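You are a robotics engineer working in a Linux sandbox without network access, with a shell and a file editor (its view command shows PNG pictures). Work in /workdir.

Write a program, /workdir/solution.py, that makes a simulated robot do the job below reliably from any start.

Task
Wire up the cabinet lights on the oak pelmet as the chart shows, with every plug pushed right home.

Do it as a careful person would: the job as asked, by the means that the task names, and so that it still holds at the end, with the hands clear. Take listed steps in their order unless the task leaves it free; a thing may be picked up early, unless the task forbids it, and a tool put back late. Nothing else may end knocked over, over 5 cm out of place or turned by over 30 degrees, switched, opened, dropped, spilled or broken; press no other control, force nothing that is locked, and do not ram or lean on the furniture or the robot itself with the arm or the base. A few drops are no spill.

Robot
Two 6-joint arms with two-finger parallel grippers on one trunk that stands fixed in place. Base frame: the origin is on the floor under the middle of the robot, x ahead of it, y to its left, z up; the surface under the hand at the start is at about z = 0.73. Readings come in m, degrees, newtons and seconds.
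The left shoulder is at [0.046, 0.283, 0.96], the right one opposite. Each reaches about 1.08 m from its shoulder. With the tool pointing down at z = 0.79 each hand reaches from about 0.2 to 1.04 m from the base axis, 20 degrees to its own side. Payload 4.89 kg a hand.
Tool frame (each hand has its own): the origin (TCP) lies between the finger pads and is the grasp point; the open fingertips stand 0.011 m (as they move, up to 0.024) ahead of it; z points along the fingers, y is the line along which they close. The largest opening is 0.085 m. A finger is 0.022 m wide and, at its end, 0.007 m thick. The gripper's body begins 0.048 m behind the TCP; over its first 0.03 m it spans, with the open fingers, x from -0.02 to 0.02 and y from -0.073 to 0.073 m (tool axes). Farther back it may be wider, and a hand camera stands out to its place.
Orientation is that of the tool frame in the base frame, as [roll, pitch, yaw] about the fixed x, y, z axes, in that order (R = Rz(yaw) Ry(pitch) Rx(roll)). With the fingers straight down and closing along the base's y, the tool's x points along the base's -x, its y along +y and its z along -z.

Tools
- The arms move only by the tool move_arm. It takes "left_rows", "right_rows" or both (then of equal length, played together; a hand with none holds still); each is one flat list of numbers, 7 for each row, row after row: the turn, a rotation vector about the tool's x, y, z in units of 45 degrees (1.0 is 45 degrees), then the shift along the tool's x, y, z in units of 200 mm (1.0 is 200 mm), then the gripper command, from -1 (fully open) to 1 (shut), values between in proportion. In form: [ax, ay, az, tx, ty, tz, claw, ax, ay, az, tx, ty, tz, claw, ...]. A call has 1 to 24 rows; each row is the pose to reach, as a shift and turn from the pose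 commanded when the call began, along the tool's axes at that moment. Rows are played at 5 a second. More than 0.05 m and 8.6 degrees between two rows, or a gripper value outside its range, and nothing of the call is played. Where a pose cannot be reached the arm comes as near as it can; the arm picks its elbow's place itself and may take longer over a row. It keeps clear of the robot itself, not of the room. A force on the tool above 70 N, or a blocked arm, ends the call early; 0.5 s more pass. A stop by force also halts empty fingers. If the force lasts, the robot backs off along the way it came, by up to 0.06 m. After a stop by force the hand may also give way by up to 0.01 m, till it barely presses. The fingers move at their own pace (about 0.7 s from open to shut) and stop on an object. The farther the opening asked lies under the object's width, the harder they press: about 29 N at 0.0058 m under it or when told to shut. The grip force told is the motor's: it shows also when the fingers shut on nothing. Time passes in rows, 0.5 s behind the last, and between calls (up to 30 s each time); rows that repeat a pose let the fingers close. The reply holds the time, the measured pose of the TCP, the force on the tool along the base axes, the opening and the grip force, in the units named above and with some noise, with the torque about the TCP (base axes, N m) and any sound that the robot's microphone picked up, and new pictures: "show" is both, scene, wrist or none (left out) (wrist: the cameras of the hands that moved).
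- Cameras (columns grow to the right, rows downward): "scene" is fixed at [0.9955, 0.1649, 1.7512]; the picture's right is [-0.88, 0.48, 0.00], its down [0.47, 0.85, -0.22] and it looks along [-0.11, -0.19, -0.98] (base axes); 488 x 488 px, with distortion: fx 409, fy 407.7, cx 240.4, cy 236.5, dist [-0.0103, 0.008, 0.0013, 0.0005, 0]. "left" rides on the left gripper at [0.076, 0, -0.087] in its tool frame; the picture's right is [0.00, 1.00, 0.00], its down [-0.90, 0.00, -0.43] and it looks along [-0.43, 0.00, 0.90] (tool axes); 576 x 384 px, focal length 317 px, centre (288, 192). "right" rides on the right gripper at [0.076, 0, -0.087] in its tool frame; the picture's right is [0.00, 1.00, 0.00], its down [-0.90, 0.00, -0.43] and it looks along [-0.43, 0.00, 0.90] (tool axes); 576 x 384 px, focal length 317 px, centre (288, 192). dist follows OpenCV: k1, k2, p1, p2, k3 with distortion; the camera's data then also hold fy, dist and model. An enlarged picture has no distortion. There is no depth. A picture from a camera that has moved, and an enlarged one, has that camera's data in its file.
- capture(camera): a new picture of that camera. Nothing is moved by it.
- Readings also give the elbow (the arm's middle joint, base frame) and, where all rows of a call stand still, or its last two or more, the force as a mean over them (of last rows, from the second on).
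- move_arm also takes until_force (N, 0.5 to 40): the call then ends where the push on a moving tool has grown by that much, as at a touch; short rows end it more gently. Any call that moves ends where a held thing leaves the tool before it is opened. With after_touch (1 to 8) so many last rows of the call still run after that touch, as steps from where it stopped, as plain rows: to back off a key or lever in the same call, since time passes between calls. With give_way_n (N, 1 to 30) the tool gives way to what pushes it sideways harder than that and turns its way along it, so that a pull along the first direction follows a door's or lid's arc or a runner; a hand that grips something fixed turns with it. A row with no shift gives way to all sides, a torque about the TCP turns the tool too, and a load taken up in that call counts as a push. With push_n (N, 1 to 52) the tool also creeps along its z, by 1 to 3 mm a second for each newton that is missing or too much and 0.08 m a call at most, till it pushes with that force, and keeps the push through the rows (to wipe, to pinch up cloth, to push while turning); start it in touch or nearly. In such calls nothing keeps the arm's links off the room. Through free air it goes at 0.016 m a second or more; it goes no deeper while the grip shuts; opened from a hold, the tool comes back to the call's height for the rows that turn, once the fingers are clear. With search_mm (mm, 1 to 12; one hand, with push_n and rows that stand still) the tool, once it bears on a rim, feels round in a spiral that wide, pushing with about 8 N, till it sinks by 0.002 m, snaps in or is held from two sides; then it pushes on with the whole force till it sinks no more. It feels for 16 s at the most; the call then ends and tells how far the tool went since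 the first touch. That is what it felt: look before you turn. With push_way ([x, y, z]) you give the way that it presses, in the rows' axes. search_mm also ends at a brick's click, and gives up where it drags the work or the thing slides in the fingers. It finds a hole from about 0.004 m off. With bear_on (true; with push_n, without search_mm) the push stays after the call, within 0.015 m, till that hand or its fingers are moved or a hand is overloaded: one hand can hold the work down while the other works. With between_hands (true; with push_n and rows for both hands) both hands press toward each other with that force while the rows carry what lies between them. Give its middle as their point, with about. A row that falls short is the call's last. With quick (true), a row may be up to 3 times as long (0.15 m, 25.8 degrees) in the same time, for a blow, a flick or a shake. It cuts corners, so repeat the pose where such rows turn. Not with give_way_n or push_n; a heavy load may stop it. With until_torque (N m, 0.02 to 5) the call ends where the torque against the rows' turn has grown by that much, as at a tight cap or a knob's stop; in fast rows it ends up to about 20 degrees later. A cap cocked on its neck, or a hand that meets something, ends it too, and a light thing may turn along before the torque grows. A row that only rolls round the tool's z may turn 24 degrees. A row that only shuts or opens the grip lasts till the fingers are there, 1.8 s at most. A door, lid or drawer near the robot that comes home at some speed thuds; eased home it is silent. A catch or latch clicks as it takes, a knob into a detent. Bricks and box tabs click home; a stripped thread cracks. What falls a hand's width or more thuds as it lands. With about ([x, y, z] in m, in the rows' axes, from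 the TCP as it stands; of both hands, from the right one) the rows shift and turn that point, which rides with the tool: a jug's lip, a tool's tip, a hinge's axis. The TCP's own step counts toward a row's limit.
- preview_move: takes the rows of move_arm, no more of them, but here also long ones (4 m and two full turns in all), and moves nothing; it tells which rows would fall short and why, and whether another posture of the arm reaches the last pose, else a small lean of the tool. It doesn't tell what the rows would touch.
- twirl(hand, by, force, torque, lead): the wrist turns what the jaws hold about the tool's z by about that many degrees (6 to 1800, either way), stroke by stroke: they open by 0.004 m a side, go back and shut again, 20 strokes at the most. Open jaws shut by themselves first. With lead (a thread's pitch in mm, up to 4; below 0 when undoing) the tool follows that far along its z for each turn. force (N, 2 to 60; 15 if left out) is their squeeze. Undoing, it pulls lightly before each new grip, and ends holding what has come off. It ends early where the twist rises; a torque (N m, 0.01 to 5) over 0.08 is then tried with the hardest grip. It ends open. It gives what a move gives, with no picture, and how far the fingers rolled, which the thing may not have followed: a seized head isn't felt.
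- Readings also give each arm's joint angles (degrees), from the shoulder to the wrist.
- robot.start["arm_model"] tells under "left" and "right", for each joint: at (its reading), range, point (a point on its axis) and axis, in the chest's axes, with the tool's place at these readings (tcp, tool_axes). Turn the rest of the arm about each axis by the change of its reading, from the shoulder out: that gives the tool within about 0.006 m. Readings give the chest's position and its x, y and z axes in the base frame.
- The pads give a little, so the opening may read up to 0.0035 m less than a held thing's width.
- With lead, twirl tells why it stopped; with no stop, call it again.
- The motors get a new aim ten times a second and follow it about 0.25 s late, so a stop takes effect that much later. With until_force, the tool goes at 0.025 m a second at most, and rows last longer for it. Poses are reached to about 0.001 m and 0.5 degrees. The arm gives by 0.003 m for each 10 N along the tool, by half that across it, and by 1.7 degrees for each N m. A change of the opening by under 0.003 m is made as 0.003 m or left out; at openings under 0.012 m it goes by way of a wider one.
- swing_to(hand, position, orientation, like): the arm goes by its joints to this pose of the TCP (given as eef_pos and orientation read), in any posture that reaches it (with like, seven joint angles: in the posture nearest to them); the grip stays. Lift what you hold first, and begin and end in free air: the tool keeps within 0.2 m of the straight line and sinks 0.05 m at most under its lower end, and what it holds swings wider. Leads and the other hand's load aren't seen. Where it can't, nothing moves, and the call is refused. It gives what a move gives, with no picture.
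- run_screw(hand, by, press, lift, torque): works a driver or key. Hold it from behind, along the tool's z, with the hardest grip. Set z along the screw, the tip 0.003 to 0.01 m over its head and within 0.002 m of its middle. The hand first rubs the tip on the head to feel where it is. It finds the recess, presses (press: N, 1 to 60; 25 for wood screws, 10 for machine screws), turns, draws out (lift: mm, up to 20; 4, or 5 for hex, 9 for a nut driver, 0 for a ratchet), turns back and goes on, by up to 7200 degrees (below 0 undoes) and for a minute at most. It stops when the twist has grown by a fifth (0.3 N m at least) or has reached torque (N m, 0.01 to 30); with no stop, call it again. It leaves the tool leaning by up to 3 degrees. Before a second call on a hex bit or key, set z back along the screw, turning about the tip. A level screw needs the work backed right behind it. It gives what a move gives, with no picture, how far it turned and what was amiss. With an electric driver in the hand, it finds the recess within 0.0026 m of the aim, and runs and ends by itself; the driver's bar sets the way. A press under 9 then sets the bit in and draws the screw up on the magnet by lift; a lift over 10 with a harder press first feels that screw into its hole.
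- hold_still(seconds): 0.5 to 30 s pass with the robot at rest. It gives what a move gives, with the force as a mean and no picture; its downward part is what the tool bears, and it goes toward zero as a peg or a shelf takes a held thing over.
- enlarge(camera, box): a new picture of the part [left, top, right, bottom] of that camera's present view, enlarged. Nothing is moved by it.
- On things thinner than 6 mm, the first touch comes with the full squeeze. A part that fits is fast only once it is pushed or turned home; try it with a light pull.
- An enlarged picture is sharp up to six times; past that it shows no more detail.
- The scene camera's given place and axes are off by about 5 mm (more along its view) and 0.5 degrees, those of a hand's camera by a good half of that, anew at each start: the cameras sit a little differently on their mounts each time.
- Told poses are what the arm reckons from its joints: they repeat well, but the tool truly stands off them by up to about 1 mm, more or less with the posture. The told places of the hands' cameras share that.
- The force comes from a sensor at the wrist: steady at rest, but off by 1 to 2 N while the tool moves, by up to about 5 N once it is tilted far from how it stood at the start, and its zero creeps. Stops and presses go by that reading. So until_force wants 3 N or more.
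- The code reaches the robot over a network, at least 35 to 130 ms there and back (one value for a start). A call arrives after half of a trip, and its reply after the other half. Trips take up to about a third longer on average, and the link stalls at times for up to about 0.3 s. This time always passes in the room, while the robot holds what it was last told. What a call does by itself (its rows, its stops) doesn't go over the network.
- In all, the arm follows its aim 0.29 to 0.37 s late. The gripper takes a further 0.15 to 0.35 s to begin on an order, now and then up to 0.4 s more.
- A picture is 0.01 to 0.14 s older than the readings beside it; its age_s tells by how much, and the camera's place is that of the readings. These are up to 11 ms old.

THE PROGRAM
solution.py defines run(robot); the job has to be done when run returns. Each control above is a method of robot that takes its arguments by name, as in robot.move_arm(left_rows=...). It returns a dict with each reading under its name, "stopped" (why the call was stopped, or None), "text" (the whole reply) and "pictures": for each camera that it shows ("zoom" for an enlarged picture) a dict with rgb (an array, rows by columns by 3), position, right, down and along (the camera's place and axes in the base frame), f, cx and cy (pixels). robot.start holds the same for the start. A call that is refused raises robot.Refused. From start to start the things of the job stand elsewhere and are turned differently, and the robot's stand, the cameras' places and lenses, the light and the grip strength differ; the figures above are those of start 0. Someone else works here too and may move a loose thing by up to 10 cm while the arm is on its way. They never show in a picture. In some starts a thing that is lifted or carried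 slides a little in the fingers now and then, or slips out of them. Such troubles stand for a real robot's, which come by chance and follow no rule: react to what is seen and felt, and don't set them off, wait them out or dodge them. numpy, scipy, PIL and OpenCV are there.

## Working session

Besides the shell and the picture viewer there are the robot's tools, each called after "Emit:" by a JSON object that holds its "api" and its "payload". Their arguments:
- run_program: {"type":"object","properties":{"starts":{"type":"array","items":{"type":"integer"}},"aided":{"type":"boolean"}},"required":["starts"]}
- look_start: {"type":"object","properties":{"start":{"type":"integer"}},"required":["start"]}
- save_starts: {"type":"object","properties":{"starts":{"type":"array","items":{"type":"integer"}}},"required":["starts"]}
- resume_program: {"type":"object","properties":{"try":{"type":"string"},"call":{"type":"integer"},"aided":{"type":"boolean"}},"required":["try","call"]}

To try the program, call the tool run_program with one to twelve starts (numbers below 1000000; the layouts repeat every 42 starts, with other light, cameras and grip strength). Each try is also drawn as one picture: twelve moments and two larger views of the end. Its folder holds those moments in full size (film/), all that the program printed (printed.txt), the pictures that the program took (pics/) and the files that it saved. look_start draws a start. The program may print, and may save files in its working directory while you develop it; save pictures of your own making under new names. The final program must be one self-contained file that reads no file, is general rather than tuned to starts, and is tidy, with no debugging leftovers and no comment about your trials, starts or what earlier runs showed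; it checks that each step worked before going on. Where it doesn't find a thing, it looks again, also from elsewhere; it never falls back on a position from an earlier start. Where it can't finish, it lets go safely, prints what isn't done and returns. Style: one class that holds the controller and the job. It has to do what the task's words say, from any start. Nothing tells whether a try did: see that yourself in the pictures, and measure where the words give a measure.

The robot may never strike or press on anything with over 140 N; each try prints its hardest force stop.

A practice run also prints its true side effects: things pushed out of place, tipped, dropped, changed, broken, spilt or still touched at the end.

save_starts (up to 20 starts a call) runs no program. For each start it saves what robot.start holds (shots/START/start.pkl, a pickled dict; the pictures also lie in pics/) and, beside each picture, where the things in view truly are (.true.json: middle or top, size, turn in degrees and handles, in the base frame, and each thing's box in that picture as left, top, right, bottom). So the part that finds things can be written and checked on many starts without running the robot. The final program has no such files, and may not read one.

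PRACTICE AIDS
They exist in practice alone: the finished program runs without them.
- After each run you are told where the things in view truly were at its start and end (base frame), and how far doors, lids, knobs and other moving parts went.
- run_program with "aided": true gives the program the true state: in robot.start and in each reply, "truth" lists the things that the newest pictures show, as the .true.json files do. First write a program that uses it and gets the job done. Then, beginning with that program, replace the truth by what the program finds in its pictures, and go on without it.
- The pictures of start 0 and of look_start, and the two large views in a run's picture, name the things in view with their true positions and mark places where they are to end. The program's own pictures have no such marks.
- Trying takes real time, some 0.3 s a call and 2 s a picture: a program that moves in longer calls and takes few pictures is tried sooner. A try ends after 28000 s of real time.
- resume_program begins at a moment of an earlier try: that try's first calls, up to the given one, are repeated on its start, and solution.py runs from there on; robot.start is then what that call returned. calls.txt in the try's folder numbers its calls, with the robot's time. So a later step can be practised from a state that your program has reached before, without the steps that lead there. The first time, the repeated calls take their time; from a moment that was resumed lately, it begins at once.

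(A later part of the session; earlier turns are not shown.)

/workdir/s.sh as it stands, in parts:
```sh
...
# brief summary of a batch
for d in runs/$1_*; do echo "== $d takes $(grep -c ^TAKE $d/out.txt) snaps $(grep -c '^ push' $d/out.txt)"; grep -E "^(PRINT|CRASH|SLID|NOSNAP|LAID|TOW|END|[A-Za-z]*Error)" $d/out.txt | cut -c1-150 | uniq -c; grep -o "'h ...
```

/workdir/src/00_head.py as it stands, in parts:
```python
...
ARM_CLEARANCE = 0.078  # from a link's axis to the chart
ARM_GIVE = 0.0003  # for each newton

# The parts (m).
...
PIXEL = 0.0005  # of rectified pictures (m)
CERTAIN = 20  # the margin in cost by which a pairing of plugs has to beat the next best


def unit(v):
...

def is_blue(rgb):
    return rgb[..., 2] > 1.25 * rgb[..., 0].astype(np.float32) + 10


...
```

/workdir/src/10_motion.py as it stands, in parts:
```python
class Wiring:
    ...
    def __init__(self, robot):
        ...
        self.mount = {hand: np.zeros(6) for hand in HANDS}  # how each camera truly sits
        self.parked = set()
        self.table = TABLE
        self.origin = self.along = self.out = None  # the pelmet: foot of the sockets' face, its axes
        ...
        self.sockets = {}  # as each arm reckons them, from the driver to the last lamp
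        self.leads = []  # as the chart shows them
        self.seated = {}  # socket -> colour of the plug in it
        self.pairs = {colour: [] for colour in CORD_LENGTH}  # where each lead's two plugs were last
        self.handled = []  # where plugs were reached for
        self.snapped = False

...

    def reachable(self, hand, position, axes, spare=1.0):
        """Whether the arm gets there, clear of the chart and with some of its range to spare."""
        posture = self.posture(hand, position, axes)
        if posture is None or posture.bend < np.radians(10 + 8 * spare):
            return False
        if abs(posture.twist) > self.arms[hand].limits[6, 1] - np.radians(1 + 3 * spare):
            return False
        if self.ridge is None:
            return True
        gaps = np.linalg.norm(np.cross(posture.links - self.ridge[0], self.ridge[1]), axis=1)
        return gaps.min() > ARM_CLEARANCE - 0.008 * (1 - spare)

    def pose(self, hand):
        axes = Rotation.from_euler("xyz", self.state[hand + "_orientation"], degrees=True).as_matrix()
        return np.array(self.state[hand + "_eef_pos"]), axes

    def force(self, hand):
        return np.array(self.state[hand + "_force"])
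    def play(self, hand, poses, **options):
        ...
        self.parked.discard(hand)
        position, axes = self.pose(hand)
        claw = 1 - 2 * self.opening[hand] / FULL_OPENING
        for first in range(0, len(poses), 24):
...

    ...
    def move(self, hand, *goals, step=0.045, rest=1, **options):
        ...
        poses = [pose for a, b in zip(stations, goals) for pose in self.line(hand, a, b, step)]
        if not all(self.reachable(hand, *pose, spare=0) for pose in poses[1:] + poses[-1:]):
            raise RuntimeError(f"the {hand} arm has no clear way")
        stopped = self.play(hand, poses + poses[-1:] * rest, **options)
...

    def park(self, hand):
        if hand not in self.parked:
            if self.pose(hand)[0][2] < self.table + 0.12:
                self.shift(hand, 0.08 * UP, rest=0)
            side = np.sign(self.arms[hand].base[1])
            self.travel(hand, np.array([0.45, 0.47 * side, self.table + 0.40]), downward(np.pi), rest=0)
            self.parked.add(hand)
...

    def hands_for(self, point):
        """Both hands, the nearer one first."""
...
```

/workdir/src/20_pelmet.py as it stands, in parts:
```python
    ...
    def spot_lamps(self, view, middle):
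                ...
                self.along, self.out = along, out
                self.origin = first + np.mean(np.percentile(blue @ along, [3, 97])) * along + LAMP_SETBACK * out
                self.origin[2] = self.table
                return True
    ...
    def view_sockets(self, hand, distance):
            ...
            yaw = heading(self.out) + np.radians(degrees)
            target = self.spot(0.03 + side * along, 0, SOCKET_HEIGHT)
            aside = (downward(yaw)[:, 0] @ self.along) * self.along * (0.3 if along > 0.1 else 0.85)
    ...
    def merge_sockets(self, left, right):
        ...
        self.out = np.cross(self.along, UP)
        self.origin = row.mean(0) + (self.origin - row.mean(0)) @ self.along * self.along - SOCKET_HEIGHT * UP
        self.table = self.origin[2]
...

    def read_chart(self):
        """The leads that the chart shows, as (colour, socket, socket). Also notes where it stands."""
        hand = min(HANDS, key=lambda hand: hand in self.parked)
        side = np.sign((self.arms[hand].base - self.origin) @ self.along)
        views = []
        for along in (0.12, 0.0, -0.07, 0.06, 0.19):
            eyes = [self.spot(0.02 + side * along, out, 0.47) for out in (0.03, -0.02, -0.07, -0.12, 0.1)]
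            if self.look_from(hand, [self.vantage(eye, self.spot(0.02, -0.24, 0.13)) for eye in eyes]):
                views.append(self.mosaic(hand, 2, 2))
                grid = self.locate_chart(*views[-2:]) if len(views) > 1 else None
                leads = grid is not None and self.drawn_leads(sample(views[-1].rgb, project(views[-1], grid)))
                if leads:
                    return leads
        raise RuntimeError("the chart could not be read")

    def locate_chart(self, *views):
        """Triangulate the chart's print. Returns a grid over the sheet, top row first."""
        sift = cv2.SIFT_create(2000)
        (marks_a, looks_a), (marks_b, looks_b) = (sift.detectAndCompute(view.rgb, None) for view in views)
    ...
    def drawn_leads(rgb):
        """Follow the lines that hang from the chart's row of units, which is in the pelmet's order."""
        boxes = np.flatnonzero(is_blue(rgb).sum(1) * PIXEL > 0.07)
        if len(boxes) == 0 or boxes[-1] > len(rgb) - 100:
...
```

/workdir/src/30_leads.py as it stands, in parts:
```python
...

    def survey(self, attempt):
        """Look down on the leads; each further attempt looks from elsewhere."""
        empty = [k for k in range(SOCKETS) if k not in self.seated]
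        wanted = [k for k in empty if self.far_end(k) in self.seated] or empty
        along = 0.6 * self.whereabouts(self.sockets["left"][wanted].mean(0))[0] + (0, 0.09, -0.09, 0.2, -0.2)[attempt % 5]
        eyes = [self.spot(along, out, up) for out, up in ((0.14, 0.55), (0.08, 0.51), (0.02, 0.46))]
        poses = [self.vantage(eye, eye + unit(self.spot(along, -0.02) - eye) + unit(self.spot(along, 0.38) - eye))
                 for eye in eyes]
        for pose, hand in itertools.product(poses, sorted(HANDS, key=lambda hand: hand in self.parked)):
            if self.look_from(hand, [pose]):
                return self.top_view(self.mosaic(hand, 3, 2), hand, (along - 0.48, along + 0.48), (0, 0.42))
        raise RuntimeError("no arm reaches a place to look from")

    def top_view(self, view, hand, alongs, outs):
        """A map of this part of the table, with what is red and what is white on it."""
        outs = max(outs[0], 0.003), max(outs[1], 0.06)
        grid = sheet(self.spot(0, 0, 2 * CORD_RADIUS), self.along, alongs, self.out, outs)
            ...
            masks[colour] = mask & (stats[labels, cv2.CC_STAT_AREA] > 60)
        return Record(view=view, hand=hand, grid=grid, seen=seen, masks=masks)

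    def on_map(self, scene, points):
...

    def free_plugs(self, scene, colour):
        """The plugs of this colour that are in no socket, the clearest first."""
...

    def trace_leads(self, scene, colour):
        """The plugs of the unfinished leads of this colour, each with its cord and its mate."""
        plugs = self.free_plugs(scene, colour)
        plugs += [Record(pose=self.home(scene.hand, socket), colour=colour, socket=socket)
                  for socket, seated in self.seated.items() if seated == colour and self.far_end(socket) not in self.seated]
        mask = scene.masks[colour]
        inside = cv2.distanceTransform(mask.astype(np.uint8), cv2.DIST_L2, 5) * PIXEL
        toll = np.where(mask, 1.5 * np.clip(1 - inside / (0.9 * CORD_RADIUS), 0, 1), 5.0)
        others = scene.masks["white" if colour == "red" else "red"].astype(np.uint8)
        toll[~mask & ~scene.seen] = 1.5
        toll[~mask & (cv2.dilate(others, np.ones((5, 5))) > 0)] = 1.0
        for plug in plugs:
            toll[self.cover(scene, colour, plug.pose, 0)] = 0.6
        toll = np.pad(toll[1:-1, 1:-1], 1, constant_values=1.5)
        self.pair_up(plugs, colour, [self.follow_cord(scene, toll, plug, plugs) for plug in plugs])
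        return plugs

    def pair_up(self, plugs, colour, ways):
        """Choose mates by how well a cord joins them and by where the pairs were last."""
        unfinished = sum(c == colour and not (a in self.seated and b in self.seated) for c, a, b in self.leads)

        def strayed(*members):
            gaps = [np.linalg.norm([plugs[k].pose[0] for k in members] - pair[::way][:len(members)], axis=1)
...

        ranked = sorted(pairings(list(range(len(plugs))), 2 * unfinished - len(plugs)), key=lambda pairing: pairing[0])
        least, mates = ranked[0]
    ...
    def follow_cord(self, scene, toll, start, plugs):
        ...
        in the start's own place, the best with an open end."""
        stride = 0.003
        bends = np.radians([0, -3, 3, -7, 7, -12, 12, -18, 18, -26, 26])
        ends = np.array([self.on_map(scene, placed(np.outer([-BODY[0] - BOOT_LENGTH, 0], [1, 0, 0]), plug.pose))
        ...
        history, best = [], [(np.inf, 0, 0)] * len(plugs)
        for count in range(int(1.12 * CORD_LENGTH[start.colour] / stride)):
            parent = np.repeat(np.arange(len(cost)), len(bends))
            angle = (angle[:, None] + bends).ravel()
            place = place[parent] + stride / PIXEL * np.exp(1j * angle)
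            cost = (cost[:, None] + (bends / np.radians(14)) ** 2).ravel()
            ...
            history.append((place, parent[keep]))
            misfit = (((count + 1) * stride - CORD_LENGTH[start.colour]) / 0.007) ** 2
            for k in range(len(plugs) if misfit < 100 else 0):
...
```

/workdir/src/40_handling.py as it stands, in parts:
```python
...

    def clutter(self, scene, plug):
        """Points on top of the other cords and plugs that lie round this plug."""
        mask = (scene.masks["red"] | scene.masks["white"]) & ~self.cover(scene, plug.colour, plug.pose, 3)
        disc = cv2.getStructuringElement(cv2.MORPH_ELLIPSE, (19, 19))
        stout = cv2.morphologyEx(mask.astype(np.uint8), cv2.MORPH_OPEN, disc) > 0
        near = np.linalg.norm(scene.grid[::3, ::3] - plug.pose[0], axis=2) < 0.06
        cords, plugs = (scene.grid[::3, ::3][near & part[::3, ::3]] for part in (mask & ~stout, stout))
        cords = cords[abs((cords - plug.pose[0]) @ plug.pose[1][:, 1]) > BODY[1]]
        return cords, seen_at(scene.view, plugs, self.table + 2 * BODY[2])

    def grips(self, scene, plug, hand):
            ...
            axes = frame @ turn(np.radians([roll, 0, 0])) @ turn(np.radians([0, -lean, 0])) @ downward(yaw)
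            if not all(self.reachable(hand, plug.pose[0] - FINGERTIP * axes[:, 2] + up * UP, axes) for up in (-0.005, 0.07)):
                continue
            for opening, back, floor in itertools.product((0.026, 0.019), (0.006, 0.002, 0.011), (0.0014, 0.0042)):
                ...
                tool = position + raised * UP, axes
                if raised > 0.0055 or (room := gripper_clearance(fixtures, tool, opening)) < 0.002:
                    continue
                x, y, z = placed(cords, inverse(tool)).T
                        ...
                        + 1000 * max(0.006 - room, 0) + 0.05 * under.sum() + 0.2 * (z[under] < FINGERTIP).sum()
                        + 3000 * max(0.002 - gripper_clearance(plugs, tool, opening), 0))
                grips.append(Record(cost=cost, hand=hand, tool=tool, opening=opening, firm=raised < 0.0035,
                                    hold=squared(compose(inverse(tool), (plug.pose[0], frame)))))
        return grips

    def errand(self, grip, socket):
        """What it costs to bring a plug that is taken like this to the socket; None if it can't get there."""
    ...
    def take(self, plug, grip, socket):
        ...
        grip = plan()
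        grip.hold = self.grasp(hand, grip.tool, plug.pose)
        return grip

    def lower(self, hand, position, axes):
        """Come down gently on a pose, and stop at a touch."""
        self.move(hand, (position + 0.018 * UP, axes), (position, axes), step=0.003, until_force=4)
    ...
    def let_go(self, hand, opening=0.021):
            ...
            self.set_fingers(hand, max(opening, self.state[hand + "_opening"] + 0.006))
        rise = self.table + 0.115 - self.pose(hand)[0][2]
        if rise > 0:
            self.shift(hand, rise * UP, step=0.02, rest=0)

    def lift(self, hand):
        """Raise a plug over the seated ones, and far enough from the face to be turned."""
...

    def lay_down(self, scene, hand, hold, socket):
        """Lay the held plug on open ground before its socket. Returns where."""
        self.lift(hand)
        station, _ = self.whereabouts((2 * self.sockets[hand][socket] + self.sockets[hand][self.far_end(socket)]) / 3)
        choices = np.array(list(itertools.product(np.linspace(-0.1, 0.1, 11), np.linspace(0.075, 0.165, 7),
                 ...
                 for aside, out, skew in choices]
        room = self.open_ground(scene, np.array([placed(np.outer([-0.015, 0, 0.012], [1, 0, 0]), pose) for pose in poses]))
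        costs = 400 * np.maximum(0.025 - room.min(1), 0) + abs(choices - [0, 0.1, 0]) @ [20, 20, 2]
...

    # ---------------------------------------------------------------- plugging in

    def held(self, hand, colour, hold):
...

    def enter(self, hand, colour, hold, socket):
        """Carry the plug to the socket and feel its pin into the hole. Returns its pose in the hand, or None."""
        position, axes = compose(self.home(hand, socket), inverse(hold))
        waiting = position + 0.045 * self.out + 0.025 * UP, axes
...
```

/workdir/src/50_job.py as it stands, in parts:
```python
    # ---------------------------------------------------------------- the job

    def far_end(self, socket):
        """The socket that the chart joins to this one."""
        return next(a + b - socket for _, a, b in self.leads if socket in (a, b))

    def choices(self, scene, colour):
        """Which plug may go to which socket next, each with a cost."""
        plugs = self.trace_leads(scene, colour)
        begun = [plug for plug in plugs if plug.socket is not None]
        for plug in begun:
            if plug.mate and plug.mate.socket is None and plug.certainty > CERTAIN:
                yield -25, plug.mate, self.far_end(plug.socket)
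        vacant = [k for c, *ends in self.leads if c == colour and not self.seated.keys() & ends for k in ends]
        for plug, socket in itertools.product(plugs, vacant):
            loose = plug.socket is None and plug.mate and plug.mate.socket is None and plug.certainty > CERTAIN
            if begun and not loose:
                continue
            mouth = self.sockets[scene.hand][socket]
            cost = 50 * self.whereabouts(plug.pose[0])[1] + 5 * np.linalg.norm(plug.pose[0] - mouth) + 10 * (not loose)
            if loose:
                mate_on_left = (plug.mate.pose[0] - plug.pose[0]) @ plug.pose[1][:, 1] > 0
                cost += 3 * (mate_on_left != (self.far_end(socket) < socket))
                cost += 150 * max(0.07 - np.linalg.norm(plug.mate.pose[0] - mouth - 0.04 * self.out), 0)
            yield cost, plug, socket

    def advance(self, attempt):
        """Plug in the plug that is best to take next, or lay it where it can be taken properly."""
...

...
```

View /workdir/v/a.png

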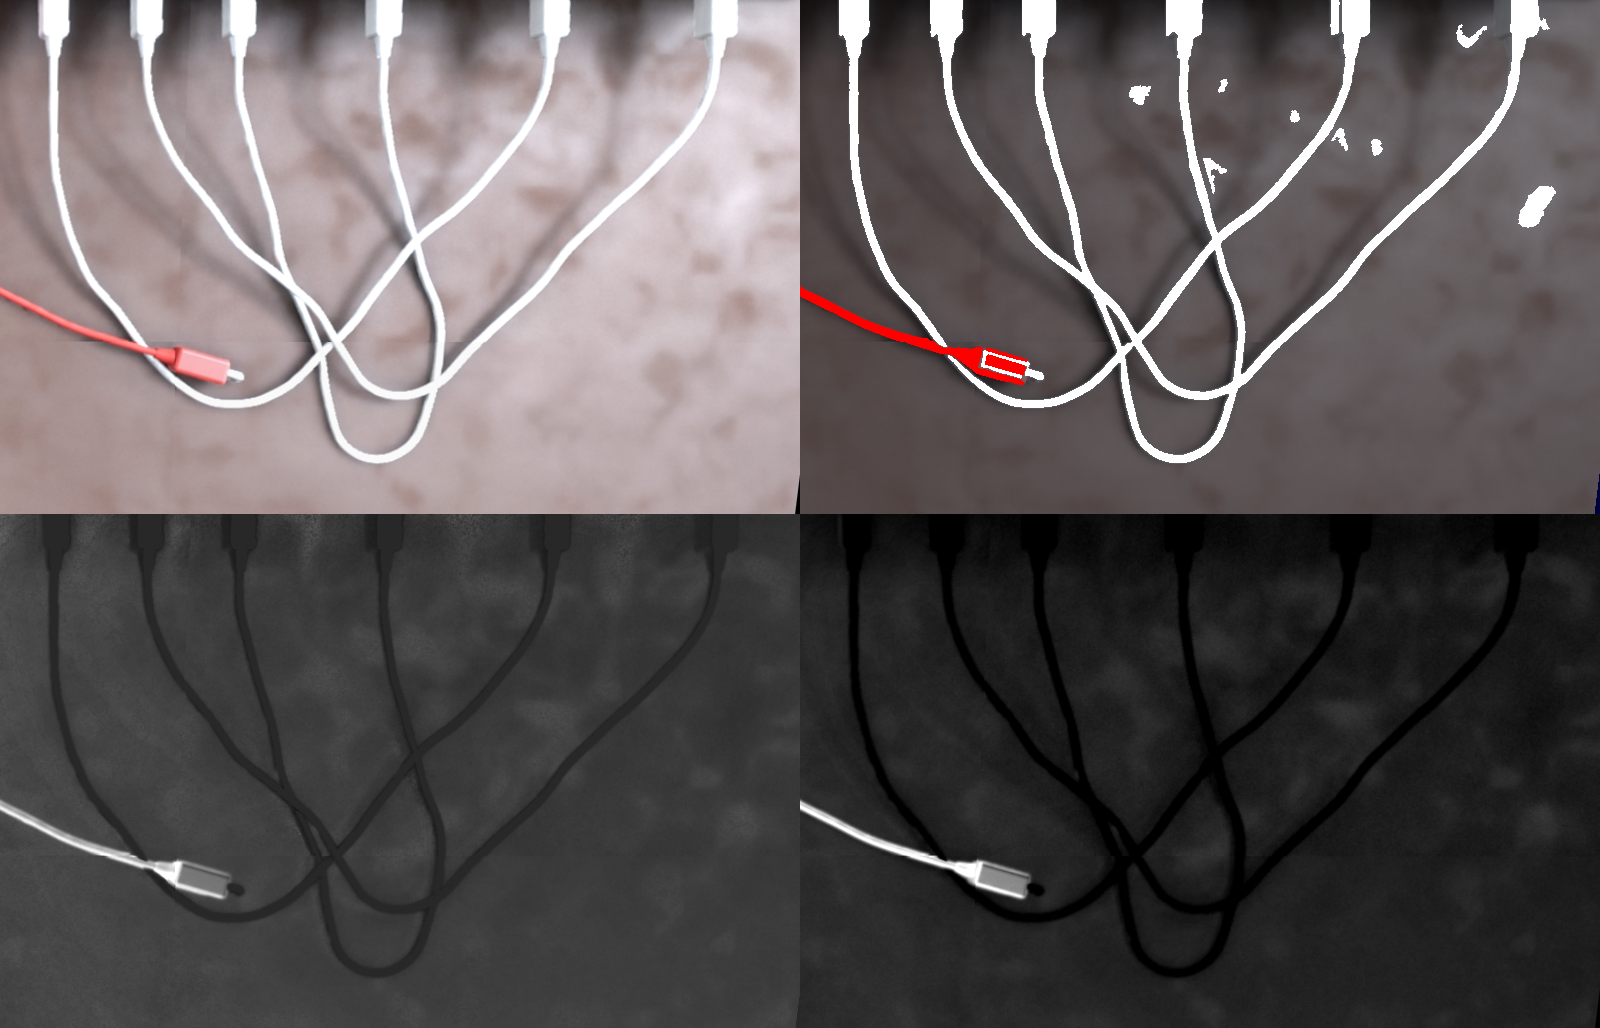

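```bash
cd /workdir && cp -r src src_012 && cat > t1.py <<'E'
from ed import *
# ---- head
sub('''ARM_GIVE = 0.0003  # for each newton
''','''HAND_CLEARANCE = 0.19  # from one hand to the other
ARM_GIVE = 0.0003  # for each newton

# The workplace (m, along the pelmet from the middle of its sockets, and out from its face).
WORK_ALONG = (-0.48, 0.45)
WORK_OUT = (0.003, 0.41)
ARM_ALONG = 0.57  # a wall stands past the last lamp
''')
sub('''CERTAIN = 20 ''','''STRIDE = 0.003  # between the points of a traced cord (m)
CERTAIN = 20 ''')
# ---- motion
sub('''        self.parked = set()
''','''        self.berths = {hand: np.array([0.43, 0.29 * np.sign(arm.base[1]), TABLE + 0.4]) for hand, arm in self.arms.items()}
        self.parked = set()
''')
sub('''        self.leads = []  # as the chart shows them
        self.seated = {}  # socket -> colour of the plug in it
''','''        self.colour, self.far_end = {}, {}  # of the lead that the chart shows at each socket
        self.seated = set()  # the sockets whose plug is home
        self.scene = None  # the latest map of the table
''')
sub("# where plugs were reached for","# where the fingers were sent to grip")
func('''
    def reachable(self, hand, position, axes, spare=1.0):
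        """Whether the arm gets there with some range to spare, clear of the other hand, the chart and the wall."""
        posture = self.posture(hand, position, axes)
        if posture is None or posture.bend < np.radians(10 + 8 * spare):
            return False
        if abs(posture.twist) > self.arms[hand].limits[6, 1] - np.radians(1 + 3 * spare):
            return False
        apart = placed(np.outer([0, 1], CAMERA_PLACE), (position, axes)) - self.berths[HANDS[hand == "left"]]
        margins = [np.hypot(*apart.T[:2]).min() - HAND_CLEARANCE]
        if self.origin is not None:
            margins.append(ARM_ALONG - self.whereabouts(posture.links)[0].max())
        if self.ridge is not None:
            gaps = np.linalg.norm(np.cross(posture.links - self.ridge[0], self.ridge[1]), axis=1)
            margins.append(gaps.min() - ARM_CLEARANCE)
        return min(margins) > 0.008 * (spare - 1)
''')
sub('''        if not all(self.reachable(hand, *pose, spare=0) for pose in poses[1:] + poses[-1:]):
''','''        clear = [self.reachable(hand, *pose, spare=0) for pose in poses]
        if not all(clear[np.argmax(clear):]):
''')
func('''
    def travel(self, hand, position, axes, step=0.04, **options):
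        """Bring a hand to a pose, bending the way inward where the straight line is out of reach."""
        way = []
        for place, attitude in self.line(hand, self.pose(hand), (position, axes), step):
            places = np.linspace(place, [0.55, 0.3 * self.arms[hand].base[1], place[2]], 60)
            way.append((next((p for p in places if self.reachable(hand, p, attitude, spare=0.5)), place), attitude))
        return self.move(hand, *way, step=1.1 * step, **options)
''')
func('''
    def park(self, hand):
        if hand not in self.parked:
            self.travel(hand, self.berths[hand], downward(np.pi), rest=0)
            self.parked.add(hand)
''')
func('',"hands_for")
# ---- pelmet
sub('''                self.origin = first + np.mean(np.percentile(blue @ along, [3, 97])) * along + LAMP_SETBACK * out
''','''                self.origin = first - 1.55 * pitch + LAMP_SETBACK * out
''')
sub('''row.mean(0) + (self.origin - row.mean(0)) @ self.along * self.along - SOCKET''','''row.mean(0) - SOCKET''')
sub("self.spot(0.03 + side * along, 0, SOCKET_HEIGHT)","self.spot(0.02 + side * along, 0, SOCKET_HEIGHT)")
E
python3 t1.py
```

```text
(no output)
```

```bash
cd /workdir && cat > t1.py <<'E'
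from ed import *
func('''
    def read_chart(self):
        """Note the leads that the chart shows, and where the chart stands."""
        hand = min(HANDS, key=lambda hand: hand in self.parked)
        side = np.sign((self.arms[hand].base - self.origin) @ self.along)
        views = []
        for along in (0.12, 0.0, -0.07, 0.06, 0.19):
            eyes = [self.spot(0.01 + side * along, out, 0.47) for out in (0.03, -0.02, -0.07, -0.12, 0.1)]
            if self.look_from(hand, [self.vantage(eye, self.spot(0.01, -0.24, 0.13)) for eye in eyes]):
                views.append(self.mosaic(hand, 2, 2))
                grid = self.locate_chart(*views[-2:]) if len(views) > 1 else None
                if grid is not None and (leads := self.drawn_leads(sample(views[-1].rgb, project(views[-1], grid)))):
                    for colour, a, b in leads:
                        self.colour.update({a: colour, b: colour})
                        self.far_end.update({a: b, b: a})
                    return
        raise RuntimeError("the chart could not be read")
''')
sub('''which is in the pelmet's order."""''','''which is in the pelmet's order.
        Returns (colour, socket, socket) for each."""''')
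func('''
    def survey(self, attempt):
        """Look down on the leads; each further attempt looks from elsewhere."""
        empty = [k for k in range(SOCKETS) if k not in self.seated]
        wanted = [k for k in empty if self.far_end[k] in self.seated] or empty
        along = 0.6 * self.whereabouts(self.sockets["left"][wanted].mean(0))[0] + (0, 0.09, -0.09, 0.2, -0.2)[attempt % 5]
        eyes = [self.spot(along, out, up) for out, up in ((0.14, 0.55), (0.2, 0.53), (0.08, 0.51), (0.02, 0.46), (0.14, 0.42))]
        poses = [self.vantage(eye, eye + unit(self.spot(along, -0.02) - eye) + unit(self.spot(along, 0.38) - eye))
                 for eye in eyes]
        for pose, hand in itertools.product(poses, sorted(HANDS, key=lambda hand: hand in self.parked)):
            if self.look_from(hand, [pose]):
                return self.top_view(self.mosaic(hand, 3, 2), hand, WORK_ALONG, WORK_OUT)
        raise RuntimeError("no arm reaches a place to look from")
''')
sub("outs = max(outs[0], 0.003), max(outs[1], 0.06)","outs = max(outs[0], WORK_OUT[0]), outs[1]")
sub('''        return Record(view=view, hand=hand, grid=grid, seen=seen, masks=masks)
''','''        room = depth_inside(seen & ~masks["red"] & ~masks["white"])
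        return Record(view=view, hand=hand, grid=grid, seen=seen, masks=masks, room=room)
''')
sub('''def is_blue(rgb):''','''def depth_inside(mask):
    """How far each pixel of a rectified mask lies from the mask's edge."""
    return cv2.distanceTransform(np.pad(mask, 1).astype(np.uint8), cv2.DIST_L2, 5)[1:-1, 1:-1] * PIXEL


def morph(mask, operation, size):
    return cv2.morphologyEx(mask.astype(np.uint8), operation, cv2.getStructuringElement(cv2.MORPH_ELLIPSE, (size, size))) > 0


def is_blue(rgb):''')
func('''
    def looks_taken(self, scene, socket):
        """Whether the map shows a plug in this socket; where it can't tell, what was last known."""
        place = self.cover(scene, self.colour[socket], self.home(scene.hand, socket), 0)
        if not place.any() or not scene.seen[place].all():
            return socket in self.seated
        return (scene.room[place] == 0).mean() > 0.55

    def free_plugs(self, scene, colour):
        """The plugs of this colour that are in no socket, the clearest first."""
        anything = morph(scene.masks["red"] | scene.masks["white"], cv2.MORPH_CLOSE, 3)
        _, labels, stats, _ = cv2.connectedComponentsWithStats(anything.astype(np.uint8))
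        corded = stats[:, [cv2.CC_STAT_WIDTH, cv2.CC_STAT_HEIGHT]].max(1) * PIXEL > 0.045
        mask = anything & corded[labels] & morph(scene.masks[colour], cv2.MORPH_CLOSE, 25)  # with glare and crossings
        for socket in self.seated:
            mask &= ~self.cover(scene, self.colour[socket], self.home(scene.hand, socket), 3)
        thickness = depth_inside(mask)
        thickness[cv2.dilate(thickness, np.ones((61, 61))) > 0.015] = 0
        plugs = []
        for _ in range(20):
            i, j = np.unravel_index(thickness.argmax(), thickness.shape)
            if thickness[i, j] < 0.0048:
                break
            plug = self.match_plug(scene, mask, colour, np.array([j, i]))
            cv2.circle(thickness, (int(j), int(i)), 16, 0, -1)
            if plug.score > 0.55:
                thickness[self.cover(scene, colour, plug.pose, 1)] = 0
                if all(np.linalg.norm(plug.pose[0] - other.pose[0]) > 0.01 for other in plugs):
                    plugs.append(plug)
        loose = sum(self.colour[k] == colour for k in self.colour.keys() - self.seated)
        return sorted(plugs, key=lambda plug: -plug.score)[:loose]
''','free_plugs')
func('''
    def trace_leads(self, scene, colour):
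        """The plugs of the unfinished leads of this colour, each with its cord and its mate."""
        unfinished = [k for k in range(SOCKETS) if self.colour[k] == colour and not {k, self.far_end[k]} <= self.seated]
        plugs = self.free_plugs(scene, colour)
        plugs += [Record(pose=self.home(scene.hand, k), colour=colour, socket=k) for k in unfinished if k in self.seated]
        mask = scene.masks[colour]
        toll = np.where(mask, 1.5 * np.clip(1 - depth_inside(mask) / (0.9 * CORD_RADIUS), 0, 1), 5.0)
        toll[~mask & ~scene.seen] = 1.5
        toll[~mask & morph(scene.masks["white" if colour == "red" else "red"], cv2.MORPH_DILATE, 5)] = 1.0
        for plug in plugs:
            toll[self.cover(scene, colour, plug.pose, 0)] = 0.6
        toll = np.pad(toll[1:-1, 1:-1], 1, constant_values=1.5)
        self.pair_up(plugs, colour, [self.follow_cord(scene, toll, plug, plugs) for plug in plugs], len(unfinished))
        return plugs
''')
sub("def pair_up(self, plugs, colour, ways):","def pair_up(self, plugs, colour, ways, expected):")
sub('''        unfinished = sum(c == colour and not (a in self.seated and b in self.seated) for c, a, b in self.leads)

''','')
sub("2 * unfinished","expected",0)
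sub("        stride = 0.003\n","")
sub("/ stride","/ STRIDE"); sub("+ stride /","+ STRIDE /"); sub("* stride -","* STRIDE -")
# ---- handling
func('''
    def clutter(self, scene, plug):
        """Points on top of the other cords, and of the other plugs, that lie round this plug."""
        mask = (scene.masks["red"] | scene.masks["white"]) & ~self.cover(scene, plug.colour, plug.pose, 3)
        stout = morph(mask, cv2.MORPH_OPEN, 19)
        near = np.linalg.norm(scene.grid[::3, ::3] - plug.pose[0], axis=2) < 0.06
        cords, plugs = (scene.grid[::3, ::3][near & part[::3, ::3]] for part in (mask & ~stout, stout))
        cords = cords[abs((cords - plug.pose[0]) @ plug.pose[1][:, 1]) > BODY[1]]
        return cords, seen_at(scene.view, plugs, self.table + 2 * BODY[2])
''')
sub('''        grips = []
        for yaw, lean''','''        ahead, aside, _ = placed(cords, inverse((plug.pose[0], frame))).T
        snagged = np.sum((abs(ahead - 0.015) < 0.017) & (abs(aside) < 0.014)) > 5
        retreat = snagged * (0.004 * UP - 0.045 * pin * [1, 1, 0])  # draws the pin out from under a cord
        grips = []
        for yaw, lean''')
sub('''            if not all(self.reachable(hand, plug.pose[0] - FINGERTIP * axes[:, 2] + up * UP, axes) for up in (-0.005, 0.07)):
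''','''            if not all(self.reachable(hand, plug.pose[0] - FINGERTIP * axes[:, 2] + by + up * UP, axes)
                       for by in (0, retreat) for up in (-0.005, 0.07)):
''')
sub('''                if raised > 0.0055 or (room := gripper_clearance(fixtures, tool, opening)) < 0.002:
''','''                room = gripper_clearance(np.vstack([fixtures, fixtures - retreat]), tool, opening)
                if raised > 0.0055 or room < 0.002:
''')
sub('''tool, opening), 0))
                grips.append(Record(cost=cost, hand=hand, tool=tool, opening=opening, firm=raised < 0.0035,
''','''tool, opening), 0) + 2 * snagged)
                grips.append(Record(cost=cost, hand=hand, tool=tool, opening=opening, firm=raised < 0.0035, retreat=retreat,
''')
sub('''        grip.hold = self.grasp(hand, grip.tool, plug.pose)
''','''        grip.hold = self.grasp(hand, grip.tool, plug.pose)
        if grip.retreat.any():
            position, axes = self.pose(hand)
            self.move(hand, (position + grip.retreat * UP, axes), (position + grip.retreat, axes), step=0.005, until_force=6)
''')
func('''
    def open_ground(self, points):
        """How far these points are from anything that lies on the table."""
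        return ndimage.map_coordinates(self.scene.room, np.moveaxis(self.on_map(self.scene, points), -1, 0)[::-1], order=1)
''')
sub("def lay_down(self, scene, hand, hold, socket):","def lay_down(self, hand, hold, socket):")
sub("self.sockets[hand][self.far_end(socket)]","self.sockets[hand][self.far_end[socket]]")
sub("self.open_ground(scene, np.array","self.open_ground(np.array")
sub('''    # ---------------------------------------------------------------- plugging in
''','''    def best_tow(self, hand, cord, anchor, socket):
        """Where to take a cord and where to drag it, so that the plug at its start comes into the open.
        anchor is the plug that holds the cord's far end, if any."""
        options = []
        for k in range(6, len(cord) - 30, 2):
            yaw = heading(cord[k + 2] - cord[k - 2])
            room = self.open_ground(placed(box_corners((-0.008, 0, 0.008), (-0.012, 0.012), [0]), (cord[k], turn(yaw * UP))))
            if room.min() < 0.005 or self.open_ground(cord[k - 3:k + 4]).max() > 0.001:
                continue
            for veer, distance in itertools.product(np.radians(np.arange(-100, 101, 20)), (0.05, 0.08, 0.12)):
                way = turn(veer * UP) @ unit(cord[3] - cord[0])
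                plug = cord[0] + np.outer(distance - np.array([0.01, 0.025, 0.045]), way)
                end = cord[0] + (distance + k * STRIDE) * way
                along, out = self.whereabouts(np.vstack([plug, end]))
                slack = (len(cord) - k) * STRIDE - np.linalg.norm(end - anchor.pose[0]) if anchor else 1
                if slack > 0.01 and abs(along).max() < 0.42 and 0.06 < out.min() and out.max() < 0.36:
                    twist = wrap(heading(way) - yaw)
                    cost = (8 + 0.06 * k + 400 * max(0.009 - room.min(), 0) + veer ** 2 + abs(twist) + self.shyness(cord[k])
                            + 400 * max(0.02 - self.open_ground(plug).min(), 0)
                            + 40 * max(np.linalg.norm(plug[1] - self.sockets[hand][socket]) - 0.2, 0))
                    options.append((cost, cord[k], yaw, end, np.clip(twist, -1.2, 1.2)))
        for cost, start, yaw, end, twist in sorted(options, key=lambda option: option[0])[:400]:
            for facing in sorted((yaw, yaw + np.pi), key=np.cos):
                tool, goal = ((np.r_[place[:2], self.table + FINGERTIP + 0.001], downward(facing + by))
                              for place, by in ((start, 0), (end, twist)))
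                if (all(self.reachable(hand, place + up * UP, axes) for place, axes in (tool, goal) for up in (0, 0.09))
                        and all(gripper_clearance(self.fixtures(hand, pose[0]), pose, 0.02) > 0.003 for pose in (tool, goal))):
                    return Record(total=cost, hand=hand, tool=tool, goal=goal)
        return Record(total=np.inf)

    def tow(self, plan):
        """Drag a plug into the open by its cord."""
        hand, (position, axes) = plan.hand, plan.tool
        self.use(hand)
        self.opening[hand] = 0.017
        self.travel(hand, position + 0.09 * UP, axes)
        self.shift(hand, -0.06 * UP, step=0.025)
        if not self.lower(hand, position, axes) or not 0.001 < self.set_fingers(hand, 0.0) < 3 * CORD_RADIUS:
            raise RuntimeError("the fingers did not shut on the cord alone")
        self.lift(hand)
        position, axes = plan.goal
        if self.travel(hand, position + 0.045 * UP, axes, step=0.005, until_force=5):
            raise RuntimeError("the cord is caught")
        self.put_down(hand)

    # ---------------------------------------------------------------- plugging in
''')
sub('''    def lift(self, hand):''','''    def put_down(self, hand):
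        """Lower whatever the hand holds to the table, and let go."""
        if self.opening[hand] == 0 and self.state[hand + "_opening"] > 0.001:
            self.shift(hand, (self.table + FINGERTIP + 0.005 - self.pose(hand)[0][2]) * UP, step=0.004, until_force=4)
        self.let_go(hand)

    def lift(self, hand):''')
sub('''            self.shift(hand, rise * UP, step=0.02, rest=0)
''','''            self.travel(hand, position + rise * UP, axes, step=0.02, rest=0)
''')
sub('''        rise = self.table + 0.115 - self.pose(hand)[0][2]
        if rise > 0:''','''        position, axes = self.pose(hand)
        if (rise := self.table + 0.115 - position[2]) > 0.002:''')
sub('''    def errand(self''','''    def shyness(self, point):
        """The cost of gripping where that has been tried before."""
        return 12 * sum(np.linalg.norm((place - point)[:2]) < 0.015 for place in self.handled)

    def errand(self''')
func('''
    def inspect(self, hand, socket):
        """Look down on a socket, and from aside too unless its plug is home. Returns the plug's pose, if any."""
        position, axes = self.home(hand, socket)
        toward = np.sign((self.arms[hand].base - position) @ self.along) * self.along
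        views = []
        for aside in (0, 0.06):
            eye = position + 0.19 * UP + 0.005 * self.out + aside * toward
            if not self.look_from(hand, [self.vantage(eye, position + 0.5 * aside * toward)]):
                raise RuntimeError("the socket is out of reach")
            views.append(self.close_up(hand, position, 3))
            pose, share = max((fit_plug(views, self.colour[socket], (position + out * self.out, axes), [3, 2, 2, 5, 8, 5])
                               for out in (0, 0.004, 0.008)), key=lambda fit: fit[1])
            if share > 0.4 and self.is_home(hand, pose, socket):
                break
        return pose if share > 0.3 else None
''')
func('''
    def regrip(self, hand, pose, socket):
        """Take a fresh grip on a plug that is in its socket, and set it straight. Returns its pose in the hand."""
        pin = pose[1][:, 0]
        axes = turn(swing(-self.out, pin)) @ downward(heading(self.out if self.out[0] < 0 else -self.out))
        position = pose[0] - 0.008 * pin - (FINGERTIP - 0.008) * axes[:, 2]
        self.opening[hand] = 0.024
        self.move(hand, (position + 0.06 * UP, axes))
        hold = self.grasp(hand, (position, axes), pose)
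        position, axes = compose(self.home(hand, socket), inverse(hold))
        gap = (pose[0] - self.home(hand, socket)[0]) @ self.out
        self.snapped = False
        self.move(hand, (position + gap * self.out, axes), step=0.001, until_force=10)
        return hold

    def verify(self, socket, hand=None, snapped=True):
        """See whether a socket's plug is right home. One that isn't is pushed again, and at last taken out."""
        hand = hand or min(HANDS, key=lambda hand: np.linalg.norm(self.arms[hand].base - self.sockets[hand][socket]))
        for pushes in range(3):
            pose = self.inspect(hand, socket)
            self.seated.discard(socket)
            if pose is None:
                return
            if (snapped or pushes) and self.is_home(hand, pose, socket):
                self.seated.add(socket)
                return
            hold = self.regrip(hand, pose, socket)
            if pushes < 2:
                self.push_home(hand, hold, socket)
                self.let_go(hand)
        self.shift(hand, 0.06 * self.out, step=0.004)
        self.note_move(self.colour[socket], pose[0], self.lay_down(hand, hold, socket))
''','press_again')
func('''
    def note_move(self, colour, before, after):
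        for pair in self.pairs[colour]:
            pair[np.linalg.norm(pair - before, axis=1) < 0.008] = after
''')
open('src/50_job.py','w').write('''    # ---------------------------------------------------------------- the job

    def smothering(self, socket, plugs):
        """The cost of burying these plugs under the lead that will hang from this socket."""
        a, b = self.whereabouts(self.sockets["left"][[socket, self.far_end[socket]]])[0]
        sag = np.sqrt(max((CORD_LENGTH[self.colour[socket]] - 0.06) ** 2 - (a - b) ** 2, 0)) / 2
        share = np.linspace(-1, 1, 41)[:, None]
        cord = self.spot((a + b + share * (b - a)) / 2, 0.055 + sag * (1 - abs(share)))
        return sum(np.interp(np.linalg.norm(cord - plug.pose[0], axis=1).min(), [0.02, 0.06], [5, 0]) for plug in plugs)

    def choices(self, plugs, doubt):
        """Which plug may go to which socket next, each with a cost. A pairing counts if its margin beats doubt."""
        loose = [plug for plug in plugs if plug.socket is None]
        for plug, socket in itertools.product(loose, self.colour.keys() - self.seated):
            mate = plug.mate if plug.certainty > doubt else None
            if plug.colour != self.colour[socket]:
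                continue
            if mate and mate.socket == self.far_end[socket]:
                yield -25, plug, socket
            free = mate.socket is None if mate else all(p.socket is None for p in plugs if p.colour == plug.colour)
            if free and self.far_end[socket] not in self.seated:
                mouth = self.sockets["left"][socket]
                cost = 5 * np.linalg.norm(plug.pose[0] - mouth)
                cost += self.smothering(socket, [p for p in loose if p is not plug and p is not mate])
                if mate:
                    mate_on_left = (mate.pose[0] - plug.pose[0]) @ plug.pose[1][:, 1] > 0
                    cost += 3 * (mate_on_left != (self.far_end[socket] < socket))
                    cost += 150 * max(0.07 - np.linalg.norm(mate.pose[0] - mouth - 0.04 * self.out), 0)
                yield cost + 50 * self.whereabouts(plug.pose[0])[1] + 10 * (not mate), plug, socket

    def next_step(self, attempt):
        """The best thing to do with the leads as they lie, as a function to call."""
        colours = sorted({self.colour[k] for k in self.colour.keys() - self.seated})
        plugs = [plug for colour in colours for plug in self.trace_leads(self.scene, colour)]
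        for plug in plugs:
            plug.grips = {}
        best = Record(cost=np.inf)

        def consider(cost, hand, place, *action):
            if (cost := cost + (hand in self.parked)) < best.cost:
                best.cost, best.place, best.action = cost, place, functools.partial(*action)

        def consider_tow(cost, hand, cord, anchor, socket):
            if cost + TOW_COST < best.cost and (plan := self.best_tow(hand, cord, anchor, socket)):
                consider(cost + TOW_COST + plan.cost, hand, plan.tool[0], self.tow, plan)

        choices = sorted(self.choices(plugs, CERTAIN - 3 * attempt), key=lambda choice: choice[0])
        for (cost, plug, socket), hand in itertools.product(choices, HANDS):
            if cost < best.cost:
                if hand not in plug.grips:
                    plug.grips[hand] = self.grips(self.scene, plug, hand)
                grip = self.best_grip(plug.grips[hand], socket)
                consider(cost + grip.total + self.shyness(plug.pose[0]), hand, plug.pose[0], self.plug_in, plug, grip, socket)
        for (cost, plug, socket), hand in itertools.product(choices, HANDS):
            consider_tow(cost, hand, plug.cord, self.far_end[socket] in self.seated and plug.mate, socket)
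        for plug, hand in itertools.product(plugs, HANDS):
            if attempt > 1 and plug.socket is not None and not plug.mate:
                consider_tow(0, hand, plug.cord[::-1], plug, self.far_end[plug.socket])
        if best.cost == np.inf:
            raise RuntimeError("no plug that is needed can be taken")
        self.handled.append(best.place)
        return best.action

    def plug_in(self, plug, grip, socket):
        """Put the plug in its socket, or lay it where it can be taken properly."""
        grip = self.take(plug, grip, socket)
        hand = grip.hand
        hold = grip.direct and self.enter(hand, grip.hold, socket)
        if not hold:
            self.note_move(plug.colour, plug.pose[0], self.lay_down(hand, grip.hold, socket))
            return
        self.note_move(plug.colour, plug.pose[0], self.home(hand, socket)[0])
        snapped = self.push_home(hand, hold, socket)
        self.let_go(hand)
        self.verify(socket, hand, snapped)

    def advance(self, attempt):
        self.scene = self.survey(attempt)
        known = set(self.seated)
        for socket in range(SOCKETS):
            if self.looks_taken(self.scene, socket) != (socket in known):
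                self.verify(socket)
        if self.seated == known:
            self.next_step(attempt)()

    def wire_up(self):
        setbacks = 0
        for _ in range(6 * SOCKETS):
            before = len(self.seated)
            try:
                if before < SOCKETS:
                    self.advance(setbacks)
                else:
                    for socket in range(SOCKETS):
                        self.verify(socket)
                    if len(self.seated) == SOCKETS:
                        return
            except RuntimeError as trouble:
                print(f"Trying again: {trouble}.")
                self.free_hands()
            setbacks = 0 if len(self.seated) > before else setbacks + 1
            if setbacks > 14:
                break
        raise RuntimeError("too many tries failed")

    def free_hands(self):
        for hand in set(HANDS) - self.parked:
            self.put_down(hand)

    def run(self):
        try:
            self.find_pelmet()
            self.read_chart()
            self.find_sockets()
            self.wire_up()
            print("All leads are plugged in as the chart shows.")
        except RuntimeError as trouble:
            empty = [k + 1 for k in range(SOCKETS) if k not in self.seated]
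            print(f"Not done, as {trouble}: sockets {empty}, counted from the driver, have no plug home.")
        try:
            self.free_hands()
            for hand in HANDS:
                self.park(hand)
        except RuntimeError as trouble:
            print(f"The hands could not be drawn clear: {trouble}.")


def run(robot):
    Wiring(robot).run()
''')
sub("cost = (8 + 0.06 * k","cost = (0.06 * k")
sub('''return Record(total=cost, hand=hand, tool=tool, goal=goal)
        return Record(total=np.inf)''','''return Record(cost=cost, hand=hand, tool=tool, goal=goal)
        return None''')
sub("has to beat the next best\n","has to beat the next best\nTOW_COST = 8  # what dragging a plug into the open costs, against gripping it where it lies\n")
sub('''    def enter(self, hand, colour, hold, socket):
        """Carry the plug to the socket and feel its pin into the hole. Returns its pose in the hand, or None."""
''','''    def enter(self, hand, hold, socket):
        """Carry the plug to the socket and feel its pin into the hole. Returns its pose in the hand, or None."""
        colour = self.colour[socket]
''')
E
python3 t1.py
cat > e7.py <<'E'
def print(*a): dbg('PRINT',*a)
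class Dev(Wiring):
    def mm(s,p): return np.multiply(s.whereabouts(p),1e3).round()
    def survey(s,a):
        sc=super().survey(a); KEEP.append(('survey',sc.view,sc.hand,{c:[p.copy() for p in v] for c,v in s.pairs.items()},set(s.seated)))
        dbg('survey',sum(k[0]=='survey' for k in KEEP)-1,sc.hand,'call',s.robot.n,'t',s.state['time'],sorted(s.seated)); return sc
    def trace_leads(s,sc,c):
        P=super().trace_leads(sc,c)
        dbg('  seen',c,' '.join('%s(%d,%d,%d)>%s:%.0f'%('' if p.socket is None else 'S',*s.mm(p.pose[0]),np.degrees(wrap(heading(p.pose[1][:,0])-heading(-s.out))),p.mate and [q is p.mate for q in P].index(True),p.certainty) for p in P)); return P
    def take(s,p,g,k):
        dbg('TAKE',p.colour,s.mm(p.pose[0]),'->',k,g.hand,round(g.total,1),g.direct)
        g=super().take(p,g,k); dbg(' took',round(g.total,1),g.direct,pstr(g.hold),s.state[g.hand+'_opening'],'retreat' if g.retreat.any() else ''); return g
    def held(s,h,c,hold):
        r=super().held(h,c,hold); dbg(' held' if r else 'SLID',r and pstr(r),len(KEEP)-1); return r
    def push_home(s,h,hold,k):
        rel=lambda: pstr(compose(inverse(s.home(h,k)),compose(s.pose(h),hold)))
        a=rel(); b=s.snapped; r=super().push_home(h,hold,k); dbg(' push' if r else 'NOSNAP',a,b,rel(),r); return r
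    def inspect(s,h,k):
        r=super().inspect(h,k); dbg(' inspect' if r and s.is_home(h,r,k) else 'NOTHOME',k,r and pstr(compose(inverse(s.home(h,k)),r)),len(KEEP)-1); return r
    def looks_taken(s,sc,k):
        r=super().looks_taken(sc,k)
        if r!=(k in s.seated): dbg('DOUBT',k,r)
        return r
    def lay_down(s,*a):
        r=super().lay_down(*a); dbg('LAID',s.mm(r)); return r
    def tow(s,p):
        dbg('TOW',p.hand,s.mm(p.tool[0]),s.mm(p.goal[0]),round(p.cost,1)); VERB[0]=1
        try: super().tow(p)
        finally: VERB[0]=0
def run(robot):
    w=Dev(Spy(robot))
    try: w.run()
    except Exception: dbg('CRASH',traceback.format_exc())
    dbg('END',w.state['time'],w.origin,w.along); w.scene=None; dump(w)
E
sed -i 's/LAID|TOW/LAID|TOW|DOUBT|NOTHOME/' s.sh
cat > t1.py <<'E'
from off import *
for run,idx in (('012_start2',(0,2,3,7,8)),('012_start36',(0,3,6,8)),('012_start4',(6,7))):
    K,d=pickle.load(open(f'runs/{run}/log.pkl','rb')); w=mk(d)
    w.colour={k:c for c,*e in w.leads for k in e}; w.far_end={k:sum(e)-k for c,*e in w.leads for k in e}
    w.berths={h:np.array([.43,.29*np.sign(a.base[1]),1.13]) for h,a in w.arms.items()}
    w.origin=w.sockets['left'].mean(0)-.03*UP
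    S=[k for k in K if k[0]=='survey']
    for i in idx:
        _,v,h,w.pairs,seated=S[i]; w.seated=set(seated); w.handled=[]
        t=time.time(); w.scene=w.top_view(v,h,WORK_ALONG,WORK_OUT)
        dd=[k for k in range(10) if w.looks_taken(w.scene,k)!=(k in w.seated)]
        cov=[round((w.scene.room[w.cover(w.scene,w.colour[k],w.home(h,k),0)]==0).mean(),2) for k in range(10)]
        a=w.next_step(0); mm=lambda p:np.multiply(w.whereabouts(p),1e3).round()
        print(run,i,dd,cov,round(time.time()-t,1),a.func.__name__,mm(w.handled[-1]),(a.args[2],a.args[1].total,a.args[1].retreat.any()) if len(a.args)>1 else (a.args[0].hand,mm(a.args[0].goal[0]),a.args[0].cost))
E
python3 t1.py
```

```text
012_start2 0 [] [0.0, 0.0, 0.0, 0.0, 0.0, 0.0, 0.13, 0.13, 0.12, 0.01] 5.7 plug_in [-68.  74.] (2, 0.7947377793986751, False)
012_start2 2 [] [0.0, 0.0, 0.97, 0.97, 0.0, 0.0, 0.13, 0.12, 0.12, 0.0] 4.7 plug_in [-294.  137.] (0, 0.876979431807656, False)
012_start2 3 [] [0.0, 0.0, 0.99, 0.99, 0.96, 0.0, 0.15, 0.0, 0.0, 0.0] 4.8 tow [129.  52.] ('left', array([114., 176.]), 3.75826314835939)
012_start2 7 [] [0.93, 1.0, 0.99, 0.99, 0.99, 0.98, 0.15, 0.0, 0.0, 0.82] 3.3 tow [129.  52.] ('left', array([103., 179.]), 3.836772201254809)
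012_start2 8 [] [0.99, 1.0, 1.0, 0.99, 0.98, 0.98, 0.99, 0.0, 0.0, 0.78] 3.0 plug_in [124. 183.] (7, 10.749345084121105, True)
012_start36 0 [] [0.0, 0.0, 0.0, 0.0, 0.0, 0.0, 0.0, 0.0, 0.0, 0.0] 5.5 plug_in [-112.   81.] (2, 1.1620330128224916, False)
012_start36 3 [] [0.0, 0.0, 1.0, 1.0, 0.99, 0.0, 0.0, 0.0, 0.0, 0.0] 4.5 plug_in [-25. 246.] (8, 1.0614099783742632, False)
012_start36 6 [] [0.0, 0.0, 1.0, 0.99, 0.98, 0.0, 0.98, 0.96, 0.96, 0.0] 2.9 plug_in [177. 186.] (5, 2.032214284947135, False)
012_start36 8 [] [0.0, 0.0, 0.99, 0.96, 0.98, 0.99, 0.96, 0.93, 0.85, 0.66] 1.7 plug_in [ 41. 185.] (0, 7.185448634572765, True)
012_start4 6 [] [0.0, 0.0, 0.97, 0.98, 0.99, 0.0, 0.96, 0.95, 0.92, 0.04] 2.8 plug_in [115. 179.] (9, 4.375606119280459, True)
012_start4 7 [9] [0.0, 0.0, 0.99, 0.99, 0.94, 0.0, 0.95, 0.94, 0.83, 0.74] 2.4 plug_in [293.  16.] (9, 3.5300008741850566, True)
```

```bash
cd /workdir && python3 - <<'E'
from ed import *
sub("== 0).mean() > 0.55","== 0).mean() > 0.5")
E
cat src/*.py dev_head.py e7.py > solution.py; python3 -m pyflakes solution.py 2>&1 | head
```

```text
python3.13: No module named pyflakes
```

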